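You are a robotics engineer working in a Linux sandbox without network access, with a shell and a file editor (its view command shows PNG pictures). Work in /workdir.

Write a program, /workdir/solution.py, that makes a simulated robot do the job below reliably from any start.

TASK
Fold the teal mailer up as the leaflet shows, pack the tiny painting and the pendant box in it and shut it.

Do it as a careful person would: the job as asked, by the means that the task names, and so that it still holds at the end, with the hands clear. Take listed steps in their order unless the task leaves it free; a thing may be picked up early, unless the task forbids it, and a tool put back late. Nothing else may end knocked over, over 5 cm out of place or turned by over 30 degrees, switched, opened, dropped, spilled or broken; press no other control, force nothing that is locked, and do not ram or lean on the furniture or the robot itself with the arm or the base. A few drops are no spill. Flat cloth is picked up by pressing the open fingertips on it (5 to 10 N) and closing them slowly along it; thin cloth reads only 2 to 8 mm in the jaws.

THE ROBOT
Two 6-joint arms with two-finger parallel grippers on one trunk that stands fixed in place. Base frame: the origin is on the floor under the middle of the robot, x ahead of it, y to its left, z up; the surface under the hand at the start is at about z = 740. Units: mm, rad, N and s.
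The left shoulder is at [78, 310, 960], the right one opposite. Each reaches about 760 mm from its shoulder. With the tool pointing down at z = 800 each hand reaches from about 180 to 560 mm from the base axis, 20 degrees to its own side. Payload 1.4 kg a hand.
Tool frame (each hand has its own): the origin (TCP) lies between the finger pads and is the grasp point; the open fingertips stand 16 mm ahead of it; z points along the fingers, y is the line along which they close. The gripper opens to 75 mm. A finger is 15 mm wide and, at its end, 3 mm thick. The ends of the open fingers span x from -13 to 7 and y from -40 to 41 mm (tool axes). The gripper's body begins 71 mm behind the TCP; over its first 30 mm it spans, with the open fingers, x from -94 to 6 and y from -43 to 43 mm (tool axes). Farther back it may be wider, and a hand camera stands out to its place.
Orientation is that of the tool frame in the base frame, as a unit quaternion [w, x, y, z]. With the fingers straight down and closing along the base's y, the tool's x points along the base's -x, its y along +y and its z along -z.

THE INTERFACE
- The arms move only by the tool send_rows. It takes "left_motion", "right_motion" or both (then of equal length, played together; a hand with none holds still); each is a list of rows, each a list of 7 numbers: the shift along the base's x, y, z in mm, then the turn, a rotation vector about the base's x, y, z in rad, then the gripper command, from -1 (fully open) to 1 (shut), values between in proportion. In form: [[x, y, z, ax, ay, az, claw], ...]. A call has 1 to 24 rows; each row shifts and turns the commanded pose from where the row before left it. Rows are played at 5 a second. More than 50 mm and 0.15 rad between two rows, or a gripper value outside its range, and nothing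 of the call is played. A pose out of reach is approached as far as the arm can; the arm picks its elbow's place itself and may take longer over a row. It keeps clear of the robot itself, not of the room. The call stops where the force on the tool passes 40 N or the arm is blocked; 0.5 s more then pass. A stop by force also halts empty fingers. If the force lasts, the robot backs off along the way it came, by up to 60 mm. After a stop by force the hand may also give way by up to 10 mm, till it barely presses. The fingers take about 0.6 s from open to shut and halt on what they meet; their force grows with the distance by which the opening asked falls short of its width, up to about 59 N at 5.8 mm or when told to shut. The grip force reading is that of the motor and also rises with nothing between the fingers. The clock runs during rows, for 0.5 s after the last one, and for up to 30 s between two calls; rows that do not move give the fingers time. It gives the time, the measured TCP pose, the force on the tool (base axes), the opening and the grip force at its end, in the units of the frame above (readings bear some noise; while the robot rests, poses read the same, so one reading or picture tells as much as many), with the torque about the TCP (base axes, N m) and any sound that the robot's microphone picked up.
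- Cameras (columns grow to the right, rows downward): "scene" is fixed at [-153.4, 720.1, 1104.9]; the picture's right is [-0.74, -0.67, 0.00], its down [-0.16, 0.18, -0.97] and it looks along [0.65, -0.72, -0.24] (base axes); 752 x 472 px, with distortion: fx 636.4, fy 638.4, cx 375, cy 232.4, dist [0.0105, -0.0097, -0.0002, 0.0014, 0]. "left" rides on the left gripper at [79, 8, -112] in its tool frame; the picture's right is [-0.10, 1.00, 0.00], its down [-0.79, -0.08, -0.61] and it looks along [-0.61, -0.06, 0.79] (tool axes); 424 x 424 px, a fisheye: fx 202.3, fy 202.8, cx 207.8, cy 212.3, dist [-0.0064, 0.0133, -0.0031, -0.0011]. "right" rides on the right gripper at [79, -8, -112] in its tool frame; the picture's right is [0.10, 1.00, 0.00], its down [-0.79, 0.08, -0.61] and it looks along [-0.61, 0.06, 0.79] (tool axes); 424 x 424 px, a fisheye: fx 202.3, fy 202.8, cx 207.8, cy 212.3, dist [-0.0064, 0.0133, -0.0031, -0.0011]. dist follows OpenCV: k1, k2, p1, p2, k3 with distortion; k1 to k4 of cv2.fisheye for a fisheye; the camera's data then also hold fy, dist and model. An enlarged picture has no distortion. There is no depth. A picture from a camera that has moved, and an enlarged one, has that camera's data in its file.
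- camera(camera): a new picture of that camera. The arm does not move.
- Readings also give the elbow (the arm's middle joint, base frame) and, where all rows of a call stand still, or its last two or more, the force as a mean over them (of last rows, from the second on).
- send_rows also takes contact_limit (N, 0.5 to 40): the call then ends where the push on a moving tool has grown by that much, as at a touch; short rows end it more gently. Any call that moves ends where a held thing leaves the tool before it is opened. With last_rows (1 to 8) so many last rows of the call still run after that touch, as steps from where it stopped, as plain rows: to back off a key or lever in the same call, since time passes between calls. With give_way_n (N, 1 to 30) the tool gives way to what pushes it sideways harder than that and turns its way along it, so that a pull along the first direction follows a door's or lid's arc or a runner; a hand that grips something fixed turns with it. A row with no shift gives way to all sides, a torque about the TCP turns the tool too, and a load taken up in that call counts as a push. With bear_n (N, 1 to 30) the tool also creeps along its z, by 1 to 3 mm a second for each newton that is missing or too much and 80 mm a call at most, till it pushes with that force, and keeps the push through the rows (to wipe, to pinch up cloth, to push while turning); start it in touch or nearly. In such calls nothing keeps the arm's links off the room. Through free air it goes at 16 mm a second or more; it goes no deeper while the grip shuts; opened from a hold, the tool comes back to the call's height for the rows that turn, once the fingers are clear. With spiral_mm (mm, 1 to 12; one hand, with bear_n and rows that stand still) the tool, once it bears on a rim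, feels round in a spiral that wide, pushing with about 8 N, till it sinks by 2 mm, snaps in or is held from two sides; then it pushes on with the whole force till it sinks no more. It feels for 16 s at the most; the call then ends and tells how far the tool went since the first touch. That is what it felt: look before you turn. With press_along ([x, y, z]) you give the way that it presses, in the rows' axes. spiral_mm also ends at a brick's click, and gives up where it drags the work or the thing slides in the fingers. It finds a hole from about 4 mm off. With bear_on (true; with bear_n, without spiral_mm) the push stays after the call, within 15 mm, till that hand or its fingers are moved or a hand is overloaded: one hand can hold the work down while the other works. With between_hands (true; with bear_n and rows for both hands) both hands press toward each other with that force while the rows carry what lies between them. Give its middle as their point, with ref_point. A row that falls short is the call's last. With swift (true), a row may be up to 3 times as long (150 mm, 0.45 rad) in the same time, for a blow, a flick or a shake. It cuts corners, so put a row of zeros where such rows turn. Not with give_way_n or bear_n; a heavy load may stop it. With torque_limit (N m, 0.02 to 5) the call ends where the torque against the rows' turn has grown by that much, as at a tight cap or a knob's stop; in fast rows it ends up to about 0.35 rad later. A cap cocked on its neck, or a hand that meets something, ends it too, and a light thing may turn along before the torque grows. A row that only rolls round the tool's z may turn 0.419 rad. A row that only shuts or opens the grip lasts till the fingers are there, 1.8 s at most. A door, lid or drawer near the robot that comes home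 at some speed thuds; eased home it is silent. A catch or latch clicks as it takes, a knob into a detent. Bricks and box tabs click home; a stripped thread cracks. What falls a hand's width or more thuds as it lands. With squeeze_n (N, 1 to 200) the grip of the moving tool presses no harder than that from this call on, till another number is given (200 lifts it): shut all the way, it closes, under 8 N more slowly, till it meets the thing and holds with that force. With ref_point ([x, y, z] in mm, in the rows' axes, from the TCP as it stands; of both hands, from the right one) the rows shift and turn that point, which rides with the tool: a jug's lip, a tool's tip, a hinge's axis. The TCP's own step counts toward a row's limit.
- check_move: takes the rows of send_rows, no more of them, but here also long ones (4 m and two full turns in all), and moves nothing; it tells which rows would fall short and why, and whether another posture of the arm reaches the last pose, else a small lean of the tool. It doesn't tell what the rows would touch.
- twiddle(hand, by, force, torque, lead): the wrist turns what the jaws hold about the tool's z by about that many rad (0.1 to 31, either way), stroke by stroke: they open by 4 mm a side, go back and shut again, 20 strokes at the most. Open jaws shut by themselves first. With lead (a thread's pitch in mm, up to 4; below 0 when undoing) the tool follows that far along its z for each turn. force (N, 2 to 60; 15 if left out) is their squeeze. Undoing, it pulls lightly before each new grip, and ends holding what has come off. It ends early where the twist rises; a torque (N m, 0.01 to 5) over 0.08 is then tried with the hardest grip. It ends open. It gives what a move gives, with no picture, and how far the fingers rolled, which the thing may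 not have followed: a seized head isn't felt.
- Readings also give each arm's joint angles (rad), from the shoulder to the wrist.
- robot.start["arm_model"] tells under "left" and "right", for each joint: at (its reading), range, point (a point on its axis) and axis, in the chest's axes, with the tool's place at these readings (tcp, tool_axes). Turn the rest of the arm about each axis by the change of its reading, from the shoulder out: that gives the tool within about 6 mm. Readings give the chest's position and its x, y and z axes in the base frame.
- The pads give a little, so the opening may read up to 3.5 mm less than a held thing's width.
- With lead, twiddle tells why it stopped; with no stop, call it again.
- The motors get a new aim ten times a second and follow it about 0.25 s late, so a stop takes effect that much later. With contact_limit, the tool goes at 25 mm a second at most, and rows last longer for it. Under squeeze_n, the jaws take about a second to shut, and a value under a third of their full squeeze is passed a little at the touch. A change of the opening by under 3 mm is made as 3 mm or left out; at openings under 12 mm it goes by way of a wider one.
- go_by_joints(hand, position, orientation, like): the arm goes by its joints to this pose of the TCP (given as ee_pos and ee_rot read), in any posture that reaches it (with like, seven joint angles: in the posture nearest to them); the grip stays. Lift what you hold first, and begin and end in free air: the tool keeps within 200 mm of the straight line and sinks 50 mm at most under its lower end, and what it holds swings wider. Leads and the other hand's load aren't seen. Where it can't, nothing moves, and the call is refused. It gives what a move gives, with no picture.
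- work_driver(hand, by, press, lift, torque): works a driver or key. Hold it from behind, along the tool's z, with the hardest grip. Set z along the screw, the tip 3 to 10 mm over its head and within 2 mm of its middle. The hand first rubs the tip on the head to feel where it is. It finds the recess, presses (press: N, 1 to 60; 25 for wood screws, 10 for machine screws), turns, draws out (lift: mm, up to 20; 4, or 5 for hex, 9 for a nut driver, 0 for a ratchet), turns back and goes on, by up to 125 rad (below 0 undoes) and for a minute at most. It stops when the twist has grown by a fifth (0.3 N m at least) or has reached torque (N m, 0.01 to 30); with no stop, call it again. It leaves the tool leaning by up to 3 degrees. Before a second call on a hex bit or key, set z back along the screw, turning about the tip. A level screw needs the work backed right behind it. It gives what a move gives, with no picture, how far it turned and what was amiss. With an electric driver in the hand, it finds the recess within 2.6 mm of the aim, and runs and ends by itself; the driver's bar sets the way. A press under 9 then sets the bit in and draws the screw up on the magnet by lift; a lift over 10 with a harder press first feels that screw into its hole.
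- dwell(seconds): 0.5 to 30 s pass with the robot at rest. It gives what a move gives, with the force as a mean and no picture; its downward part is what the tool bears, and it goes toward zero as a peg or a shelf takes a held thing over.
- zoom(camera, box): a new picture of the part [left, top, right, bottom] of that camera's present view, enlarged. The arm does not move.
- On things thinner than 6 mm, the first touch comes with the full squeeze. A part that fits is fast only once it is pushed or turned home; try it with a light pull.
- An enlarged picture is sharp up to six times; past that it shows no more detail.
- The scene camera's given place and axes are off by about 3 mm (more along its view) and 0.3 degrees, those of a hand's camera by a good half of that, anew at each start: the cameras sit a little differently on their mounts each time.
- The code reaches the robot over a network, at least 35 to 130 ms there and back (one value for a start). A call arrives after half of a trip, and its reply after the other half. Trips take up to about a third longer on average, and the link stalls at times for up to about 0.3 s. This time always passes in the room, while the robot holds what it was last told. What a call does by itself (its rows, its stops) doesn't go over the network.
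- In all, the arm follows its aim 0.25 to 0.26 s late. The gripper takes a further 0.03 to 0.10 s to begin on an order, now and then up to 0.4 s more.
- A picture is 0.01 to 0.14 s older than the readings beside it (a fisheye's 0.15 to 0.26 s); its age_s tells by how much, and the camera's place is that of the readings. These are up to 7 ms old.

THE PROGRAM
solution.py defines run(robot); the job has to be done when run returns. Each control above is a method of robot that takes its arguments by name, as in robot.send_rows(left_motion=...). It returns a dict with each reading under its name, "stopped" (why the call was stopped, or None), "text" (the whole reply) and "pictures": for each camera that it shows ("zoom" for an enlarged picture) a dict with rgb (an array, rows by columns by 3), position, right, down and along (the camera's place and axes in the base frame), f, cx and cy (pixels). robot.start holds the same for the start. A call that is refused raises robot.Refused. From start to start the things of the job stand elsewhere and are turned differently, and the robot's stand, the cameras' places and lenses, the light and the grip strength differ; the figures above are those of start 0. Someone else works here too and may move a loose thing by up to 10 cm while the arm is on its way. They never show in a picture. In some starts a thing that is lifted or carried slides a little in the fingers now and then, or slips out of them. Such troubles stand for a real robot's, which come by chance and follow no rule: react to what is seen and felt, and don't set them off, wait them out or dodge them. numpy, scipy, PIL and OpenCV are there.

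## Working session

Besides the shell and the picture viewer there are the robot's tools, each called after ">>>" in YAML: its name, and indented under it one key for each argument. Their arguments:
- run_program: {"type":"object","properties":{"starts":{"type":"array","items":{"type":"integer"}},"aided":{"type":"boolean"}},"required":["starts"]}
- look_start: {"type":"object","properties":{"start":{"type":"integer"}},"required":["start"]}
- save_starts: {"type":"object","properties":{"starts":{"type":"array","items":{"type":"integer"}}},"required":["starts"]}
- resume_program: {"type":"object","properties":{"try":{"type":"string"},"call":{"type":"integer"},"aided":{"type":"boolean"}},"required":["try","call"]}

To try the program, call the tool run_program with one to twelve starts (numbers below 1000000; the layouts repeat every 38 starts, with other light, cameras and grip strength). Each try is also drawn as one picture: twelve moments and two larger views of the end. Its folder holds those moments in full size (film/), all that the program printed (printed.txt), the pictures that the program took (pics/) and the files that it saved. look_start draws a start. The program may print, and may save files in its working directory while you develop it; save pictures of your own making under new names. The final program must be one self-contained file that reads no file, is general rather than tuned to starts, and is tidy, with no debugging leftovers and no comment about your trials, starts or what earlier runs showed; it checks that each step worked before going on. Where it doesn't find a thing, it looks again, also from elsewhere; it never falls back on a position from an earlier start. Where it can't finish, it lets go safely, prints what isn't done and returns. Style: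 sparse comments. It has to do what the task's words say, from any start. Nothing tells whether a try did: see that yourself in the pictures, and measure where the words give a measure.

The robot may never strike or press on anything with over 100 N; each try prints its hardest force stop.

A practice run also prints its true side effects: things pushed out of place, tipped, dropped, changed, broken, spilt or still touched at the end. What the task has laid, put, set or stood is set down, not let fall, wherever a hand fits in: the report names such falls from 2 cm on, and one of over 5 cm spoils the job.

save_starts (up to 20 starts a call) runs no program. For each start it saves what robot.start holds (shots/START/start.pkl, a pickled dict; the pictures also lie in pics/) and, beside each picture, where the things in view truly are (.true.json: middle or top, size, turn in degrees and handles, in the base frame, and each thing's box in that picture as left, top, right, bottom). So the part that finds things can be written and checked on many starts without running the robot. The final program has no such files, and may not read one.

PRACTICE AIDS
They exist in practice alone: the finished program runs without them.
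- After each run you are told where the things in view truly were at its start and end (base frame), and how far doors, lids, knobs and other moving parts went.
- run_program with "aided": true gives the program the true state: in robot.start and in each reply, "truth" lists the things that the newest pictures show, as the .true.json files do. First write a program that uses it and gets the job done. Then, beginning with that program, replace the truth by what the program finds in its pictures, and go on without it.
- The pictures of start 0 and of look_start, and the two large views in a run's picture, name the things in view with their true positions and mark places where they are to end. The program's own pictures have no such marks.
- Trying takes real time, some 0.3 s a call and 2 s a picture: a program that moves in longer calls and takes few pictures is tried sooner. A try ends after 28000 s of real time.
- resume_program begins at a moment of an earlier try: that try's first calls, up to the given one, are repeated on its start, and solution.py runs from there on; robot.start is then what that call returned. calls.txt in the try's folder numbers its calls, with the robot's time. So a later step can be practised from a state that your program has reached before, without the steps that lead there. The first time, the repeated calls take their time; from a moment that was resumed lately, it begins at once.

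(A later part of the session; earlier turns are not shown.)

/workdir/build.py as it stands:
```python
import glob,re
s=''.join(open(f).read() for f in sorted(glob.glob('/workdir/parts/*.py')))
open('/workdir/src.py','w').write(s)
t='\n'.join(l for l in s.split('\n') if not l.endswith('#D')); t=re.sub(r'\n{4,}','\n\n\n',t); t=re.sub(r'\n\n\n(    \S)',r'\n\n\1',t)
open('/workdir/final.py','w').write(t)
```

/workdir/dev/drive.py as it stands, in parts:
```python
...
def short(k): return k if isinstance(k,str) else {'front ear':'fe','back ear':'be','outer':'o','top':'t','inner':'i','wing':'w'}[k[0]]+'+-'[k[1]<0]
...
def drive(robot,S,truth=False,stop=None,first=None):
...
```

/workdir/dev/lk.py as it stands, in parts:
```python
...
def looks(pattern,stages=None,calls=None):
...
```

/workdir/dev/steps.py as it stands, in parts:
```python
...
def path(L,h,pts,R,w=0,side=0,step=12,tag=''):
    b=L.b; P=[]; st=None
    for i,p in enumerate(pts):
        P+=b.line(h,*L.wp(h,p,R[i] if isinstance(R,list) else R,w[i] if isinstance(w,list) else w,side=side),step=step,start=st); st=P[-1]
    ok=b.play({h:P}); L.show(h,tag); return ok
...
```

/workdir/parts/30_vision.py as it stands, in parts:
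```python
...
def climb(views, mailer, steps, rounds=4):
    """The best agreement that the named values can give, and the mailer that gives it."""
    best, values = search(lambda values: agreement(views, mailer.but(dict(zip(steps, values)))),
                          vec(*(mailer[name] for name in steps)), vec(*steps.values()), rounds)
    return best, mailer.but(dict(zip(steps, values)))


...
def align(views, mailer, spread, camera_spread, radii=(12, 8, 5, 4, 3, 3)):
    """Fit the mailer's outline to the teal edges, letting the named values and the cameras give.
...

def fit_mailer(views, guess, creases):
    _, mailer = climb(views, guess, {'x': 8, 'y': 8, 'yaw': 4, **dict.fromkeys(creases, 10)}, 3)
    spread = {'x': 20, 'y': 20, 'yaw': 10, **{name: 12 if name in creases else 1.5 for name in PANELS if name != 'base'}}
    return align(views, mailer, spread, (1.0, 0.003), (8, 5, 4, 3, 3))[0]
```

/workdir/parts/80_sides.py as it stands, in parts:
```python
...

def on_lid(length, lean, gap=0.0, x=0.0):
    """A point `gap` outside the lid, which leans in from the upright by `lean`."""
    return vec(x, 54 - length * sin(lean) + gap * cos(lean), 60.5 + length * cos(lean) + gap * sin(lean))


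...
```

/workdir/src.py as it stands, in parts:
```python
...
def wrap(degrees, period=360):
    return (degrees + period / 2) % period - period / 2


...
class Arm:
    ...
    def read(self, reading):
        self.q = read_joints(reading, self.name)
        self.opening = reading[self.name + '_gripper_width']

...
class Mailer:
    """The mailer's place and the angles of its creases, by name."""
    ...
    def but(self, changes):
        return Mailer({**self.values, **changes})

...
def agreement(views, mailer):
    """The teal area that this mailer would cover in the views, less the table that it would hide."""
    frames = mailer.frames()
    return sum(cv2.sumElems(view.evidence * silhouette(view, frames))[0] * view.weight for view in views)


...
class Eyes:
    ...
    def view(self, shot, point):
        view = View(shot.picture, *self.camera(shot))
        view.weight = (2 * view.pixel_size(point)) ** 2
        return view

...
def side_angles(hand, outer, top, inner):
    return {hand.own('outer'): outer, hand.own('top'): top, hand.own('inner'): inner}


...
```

```bash
cd /workdir && cat > /tmp/t2.py <<'E'
import sys; sys.path[:0]=['/workdir/dev']
from lk import *
for views,l in looks('072_start45,072_start43,071_start47,071_start44,074',['fold_first_ears','fold_second_ears','close_first_side','close_second_side','crease_tuck','lower_lid','tuck_in','press_shut']):
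    t=S.Mailer(l['guess']).but(l['truth']); t=t.but({k:l['est'][k] for k in('x','y','yaw')}); o=[]
    A=lambda c:S.agreement(views,t.but(c))
    if 'ears' in l['stage']:
        for k in l['creases']:
            if 'ear' in k[0]: o.append('%s=%.0f %s'%(drive.short(k),t[k],np.rint([A({k:a})-A({k:82}) for a in(0,40,60,100,120)])))
    elif 'side' in l['stage']:
        s=[k[1] for k in l['creases'] if k[0]=='outer'][0]; H=lambda *a:A(dict(zip([('outer',s),('top',s),('inner',s)],a)))
        o.append('%s %s'%(np.rint([t[n,s] for n in('outer','top','inner')]),np.rint([H(*a)-H(90,85,95) for a in((0,0,0),(50,0,0),(52,31,72),(52,55,70),(88,5,5))])))
    else:
        o.append(' '.join('%s=%.0f%+.0f'%(drive.short(k),t[k],l['est'][k]-t[k]) for k in l['creases']))
        if l['stage'] in('crease_tuck','lower_lid'): o.append(np.rint([A({k:a})-A({}) for k in(('wing',1),('wing',-1)) for a in(0,30 if l['stage']=='crease_tuck' else 60)]))
    if o: print(l['run'][2:3],l['run'][9:],l['n'],*o)
E
python3 /tmp/t2.py
```

```text
1 44 195 be+=77 [-3380.  -342.  -154.  -191.  -603.]
1 44 205 fe+=79 [-182. -137.  -45.  -14.  -13.]
1 44 230 be-=76 [-3306.   -85.   -93.   125.     5.]
1 44 240 fe-=82 [-156. -103.  -16.    1.    5.]
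1 44 304 [ 0. 80. 99.] [ 7404. -2057.   419.  1041. -2886.]
1 44 314 [ 0. 90. 90.] [20105. -6955. -1828. -1033. -5232.]
1 47 196 be-=85 [-4337.  -117.   -50.    32.  -123.]
1 47 206 fe-=82 [-66. -67.  -6. -11.  20.]
1 47 231 be+=74 [-2837.   -70.    -0.    -6.  -209.]
1 47 241 fe+=79 [-375. -133.   -9.  -20.  -17.]
1 47 306 [ 90.  80. 100.] [-16091.  -9640.  -5406.  -4485.  -1359.]
1 47 316 [90. 90. 90.] [-27925.  -5653.  -2247.  -1380.  -2554.]
2 43 196 be-=87 [-2922.   -83.   -24.     4.  -128.]
2 43 206 fe-=83 [-113. -111.  -31.   -0.    3.]
2 43 231 be+=80 [-4751.  -243.   -62.   -12.  -209.]
2 43 241 fe+=85 [-175. -112.  -16.   -9.   23.]
2 43 313 [52. 31. 72.] [-4092. -3387.  3874.  3561.  -886.]
2 43 323 [52. 31. 72.] [-18731.  -3563.   1616.    854.  -1877.]
2 43 374 [ 0.  1. 99.] [14989. -2810.    43.   630. -1738.]
2 43 384 [ 0.  1. 90.] [26848. -5146. -2200. -1597. -3743.]
2 45 179 be+=83 [-3858.  -147.   -55.    59.  -155.]
2 45 189 fe+=85 [-142. -132.  -53.    7.  -20.]
2 45 214 be-=82 [-2891.  -132.   -64.    20.  -284.]
2 45 224 fe-=86 [-200. -109.  -31.    2.    9.]
2 45 296 [90. 80. 99.] [-15109.  -9135.  -4875.  -4093.  -1185.]
2 45 306 [90. 85. 94.] [-25411.  -5435.  -2311.  -1632.  -2529.]
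2 45 357 [ 90.  80. 100.] [-8730. -9319. -4833. -4030. -1758.]
2 45 367 [90. 84. 95.] [-20194.  -5947.  -2472.  -1700.  -3036.]
2 45 461 lid=3+1 tuck=55+2 w+=57-2 w-=58+1 [-5064.  -165. -1786. -1146.]
2 45 475 lid=43+0 tuck=75+0 w+=88+5 w-=88-7 [-1755.   -22. -1432.    10.]
2 45 482 lid=43-1 tuck=74-0
2 45 488 lid=43-2 tuck=75+1
2 45 494 lid=43-2 tuck=75+1
2 45 505 lid=41-1 tuck=118+2
2 45 525 lid=18+75 tuck=65+30
2 45 534 lid=12+58 tuck=93-7
4 45 482 lid=43-1 tuck=74-0
4 45 488 lid=43-2 tuck=75+1
4 45 494 lid=43-2 tuck=75+1
4 45 503 lid=41-1 tuck=102+0
4 45 513 lid=55-1 tuck=102+2
4 45 521 lid=78-1 tuck=102+10
4 45 532 lid=86+14 tuck=93+2
4 45 541 lid=92+1 tuck=88+2
```

```bash
cd /workdir && python3 - <<'E'
p='parts/30_vision.py'; s=open(p).read()
a=s.index('def fit_mailer(')
s=s[:a]+'''def side_angles(side, *angles):
    return {(name, side): angle for name, angle in zip(('outer', 'top', 'inner'), angles)}


# The angles of the long creases are measured; the flaps are only told apart by their usual positions.
LONG_CREASES = {'front': (0, 40, 80), 'back': (0, 40, 80), 'lid': (0, 15, 30, 45, 60, 75, 90), 'tuck': (0, 55, 75, 100)}
FLAT, RAISED, SPRUNG, UPRIGHT, LATCHED = (0, 0, 0), (50, 3, 3), (52, 40, 72), (88, 5, 5), (90, 88, 92)
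FLAPS = {'front ear': (0, 82), 'back ear': (0, 82), 'wing': (0, 57, 88)}
POSITIONS = ([{name: angle} for name, angles in LONG_CREASES.items() for angle in angles]
             + [{(name, side): angle} for side in (1, -1) for name, angles in FLAPS.items() for angle in angles]
             + [side_angles(side, *angles) for side in (1, -1) for angles in (FLAT, RAISED, SPRUNG, UPRIGHT, LATCHED)])


def fit_mailer(views, guess):
    """The mailer near a guess that fits the views, and its agreement with them."""
    creases = [name for name in LONG_CREASES if guess[name]]
    _, mailer = climb(views, guess, {'x': 8, 'y': 8, 'yaw': 4, **dict.fromkeys(creases, 8)}, 3)
    spread = {'x': 20, 'y': 20, 'yaw': 10, **dict.fromkeys(creases, 12)}
    fitted = align(views, mailer, {name: spread.get(name, 3) for name in mailer.values if name != 'base'},
                   (1.0, 0.003), (8, 5, 4, 3, 3))[0]
    mailer = mailer.but({name: fitted[name] for name in spread})
    mailer = mailer.but({name: min(mailer[name], 92) for name in ('front', 'back', 'lid')})
    return agreement(views, mailer), mailer


def recognise(views, guess):
    """Fit the mailer, giving up whatever part of the guess the views speak against."""
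    score, mailer = fit_mailer(views, guess)
    for _ in range(4):
        rivals = [max((mailer.but(position) for position in POSITIONS), key=lambda rival: agreement(views, rival))]
        if agreement(views, rivals[0]) < score + 500:
            rivals = []
        if score < 0.65 * sum(np.maximum(view.evidence, 0).sum() * view.weight for view in views):
            rivals += [climb(views, mailer.but({'yaw': guess['yaw'] + yaw}), {'x': 40, 'y': 40, 'yaw': 10}, 2)[1]
                       for yaw in (-30, 0, 30)]
        best = max([fit_mailer(views, rival) for rival in rivals], key=lambda fit: fit[0], default=(score, mailer))
        if best[0] < score + 500:
            break
        score, mailer = best
    return mailer
'''
open(p,'w').write(s)
E
python3 build.py; cat > /tmp/t3.py <<'E'
import sys; sys.path[:0]=['/workdir/dev']
from lk import *
import time
T=0;N=0;E=[]
def nominal(v):
    v=dict(v)
    for k in('front','back','lid','tuck'):
        if abs(v[k])<2: v[k]=0
    for s in(1,-1):
        for n,A in S.FLAPS.items(): v[n,s]=min(A,key=lambda a:abs(a-v[n,s]))
        t=np.array([v[n,s] for n in('outer','top','inner')]); v.update(S.side_angles(s,*min((S.FLAT,S.RAISED,S.SPRUNG,S.UPRIGHT,S.LATCHED),key=lambda a:np.abs(t-a).sum())))
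    return v
for views,l in looks(sys.argv[1]):
    g=S.Mailer(nominal(l['guess'])); t=S.Mailer(nominal(g.but(l['truth']).values))
    t0=time.time(); m=S.recognise(views,g); T+=time.time()-t0; N+=1
    e=np.array([m[n]-t[n] for n in('x','y','yaw')]); e[2]=S.wrap(e[2]); E.append(e)
    bad=' '.join('%s=%.0f(%.0f)'%(drive.short(k),m[k],t[k]) for k in S.PANELS if k!='base' and abs(m[k]-t[k])>(3 if isinstance(k,str) else 8))
    ch=' '.join(drive.short(k) for k in S.PANELS if k!='base' and abs(m[k]-g[k])>20)
    if bad or ch or np.abs(e).max()>4: print(l['run'][2:3],l['run'][9:],l['n'],l['stage'][:14],e,'t%d'%l['tilt'],bad,'| changed '+ch if ch else '')
print(T/N,N,np.median(E,0),np.median(np.abs(E),0))
E
(python3 /tmp/t3.py 072,074 > /tmp/a.txt & python3 /tmp/t3.py 071_start47,071_start45,069_start66 > /tmp/b.txt; wait); cat /tmp/a.txt /tmp/b.txt
```

```text
Traceback (most recent call last):
  File "/tmp/t3.py", line 14, in <module>
    g=S.Mailer(nominal(l['guess'])); t=S.Mailer(nominal(g.but(l['truth']).values))
               ~~~~~~~^^^^^^^^^^^^
  File "/tmp/t3.py", line 11, in nominal
    t=np.array([v[n,s] for n in('outer','top','inner')]); v.update(S.side_angles(s,*min((S.FLAT,S.RAISED,S.SPRUNG,S.UPRIGHT,S.LATCHED),key=lambda a:np.abs(t-a).sum())))
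                                                                   ~~~~~~~~~~~~~^^^^^^^^^^^^^^^^^^^^^^^^^^^^^^^^^^^^^^^^^^^^^^^^^^^^^^^^^^^^^^^^^^^^^^^^^^^^^^^^^^^^^^^
  File "/workdir/src.py", line 1634, in side_angles
    return {hand.own('outer'): outer, hand.own('top'): top, hand.own('inner'): inner}
            ^^^^^^^^
AttributeError: 'int' object has no attribute 'own'
Traceback (most recent call last):
  File "/tmp/t3.py", line 14, in <module>
    g=S.Mailer(nominal(l['guess'])); t=S.Mailer(nominal(g.but(l['truth']).values))
               ~~~~~~~^^^^^^^^^^^^
  File "/tmp/t3.py", line 11, in nominal
    t=np.array([v[n,s] for n in('outer','top','inner')]); v.update(S.side_angles(s,*min((S.FLAT,S.RAISED,S.SPRUNG,S.UPRIGHT,S.LATCHED),key=lambda a:np.abs(t-a).sum())))
                                                                   ~~~~~~~~~~~~~^^^^^^^^^^^^^^^^^^^^^^^^^^^^^^^^^^^^^^^^^^^^^^^^^^^^^^^^^^^^^^^^^^^^^^^^^^^^^^^^^^^^^^^
  File "/workdir/src.py", line 1634, in side_angles
    return {hand.own('outer'): outer, hand.own('top'): top, hand.own('inner'): inner}
            ^^^^^^^^
AttributeError: 'int' object has no attribute 'own'
```

```bash
cd /workdir && python3 - <<'E'
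p='parts/80_sides.py'; s=open(p).read()
a=s.index('def side_angles('); b=s.index('def on_lid')
s=s[:a]+s[b:]
open(p,'w').write(s)
E
python3 build.py; (python3 /tmp/t3.py 072,074 > /tmp/a.txt & python3 /tmp/t3.py 071_start47,071_start45,069_start66 > /tmp/b.txt; wait); cat /tmp/a.txt /tmp/b.txt | sed 's/  */ /g'
```

```text
2 43 161 fold_front [-0.1 -0. 0.3] t2 front=7(0) 
2 43 241 fold_second_ea [-0.4 0.5 -0.3] t0 lid=18(14) 
2 43 263 stand_walls_up [0. 0.2 0.6] t0 lid=18(14) 
2 43 278 stand_walls_up [ 1.3 2.3 -0. ] t0 lid=-9(-5) 
2 43 313 close_first_si [ 1. 1.4 -0.3] t0 front=92(89) | changed o- t-
2 43 323 close_first_si [ 0.4 1. -0.2] t0 | changed o- t-
2 43 339 change_sides [ 3.1 -1.8 -1.1] t2 lid=-10(-5) fe-=0(82) | changed fe-
2 43 374 close_second_s [ 3.4 0.1 -0.4] t0 front=79(82) lid=-10(-5) fe-=0(82) | changed o+ t+ i+ fe-
2 43 384 close_second_s [ 1.6 -1.5 -0.6] t0 lid=-9(-5) fe-=0(82) | changed o+ t+ i+ fe-
2 43 401 pack [ 0.2 -2.1 0.1] t0 front=73(82) lid=-8(-4) 
2 43 413 pack [ 0.6 -0.5 -0.6] t0 front=92(82) 
2 43 425 pack [ 2.2 -0.1 -0.5] t0 front=92(82) 
2 43 437 pack [ 1. -0.2 -0.6] t0 front=92(81) fe-=0(82) | changed fe-
2 45 144 fold_front [1.3 0.9 0.1] t3 front=10(0) back=77(81) 
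2 45 189 fold_first_ear [ 0.6 -0.4 -0.4] t0 lid=18(14) 
2 45 306 close_first_si [ 2.2 -0.1 0.1] t0 lid=-2(-5) 
2 45 314 change_sides [0.7 1.6 0.3] t0 lid=-1(-5) 
2 45 525 tuck_in [ 2.1 -0.1 -0.6] t0 w+=88(57) w-=88(57) | changed lid tuck
2 45 534 press_shut [ 3.8 0.6 -1.1] t3 front=77(90) back=85(89) tuck=58(93) | changed lid tuck
4 45 521 tuck_in [ 3.3 -0.6 -0.4] t0 tuck=120(102) 
0.5299902516742085 86 [ 0.9 0.5 -0. ] [0.9 0.7 0.3]
9 66 160 fold_front [ 0.5 -0. 0. ] t3 front=8(0) back=76(80) 
9 66 184 turn_round [-0.3 2.4 0.5] t0 front=92(88) 
9 66 336 close_second_s [2. 1.1 0.6] t0 back=87(90) 
9 66 440 crease_tuck [1.7 2.3 0.4] t0 tuck=59(55) 
9 66 484 tuck_in [ 2.4 1. -0.2] t0 | changed tuck
9 66 493 press_shut [ 3.4 1.3 -0.3] t0 | changed lid tuck
1 45 144 fold_front [ 1.3 0.1 -0.1] t5 front=13(0) back=75(81) 
1 45 189 fold_first_ear [0.9 0.3 0.3] t0 lid=14(10) 
1 45 253 stand_walls_up [-0.2 -0. -0.4] t1 front=92(89) 
1 45 289 close_first_si [2. 3.2 0. ] t0 front=92(88) 
1 47 161 fold_front [-0.4 2.5 0.3] t4 front=13(0) back=75(80) 
1 47 196 fold_first_ear [0.3 1. 0.4] t0 lid=19(16) 
1 47 206 fold_first_ear [-0.6 0.4 0.3] t0 lid=19(16) 
1 47 306 close_first_si [ 2.7 2.4 -0.2] t0 front=85(89) 
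0.4117779403924942 80 [0.9 1. 0.1] [1. 1. 0.2]
```

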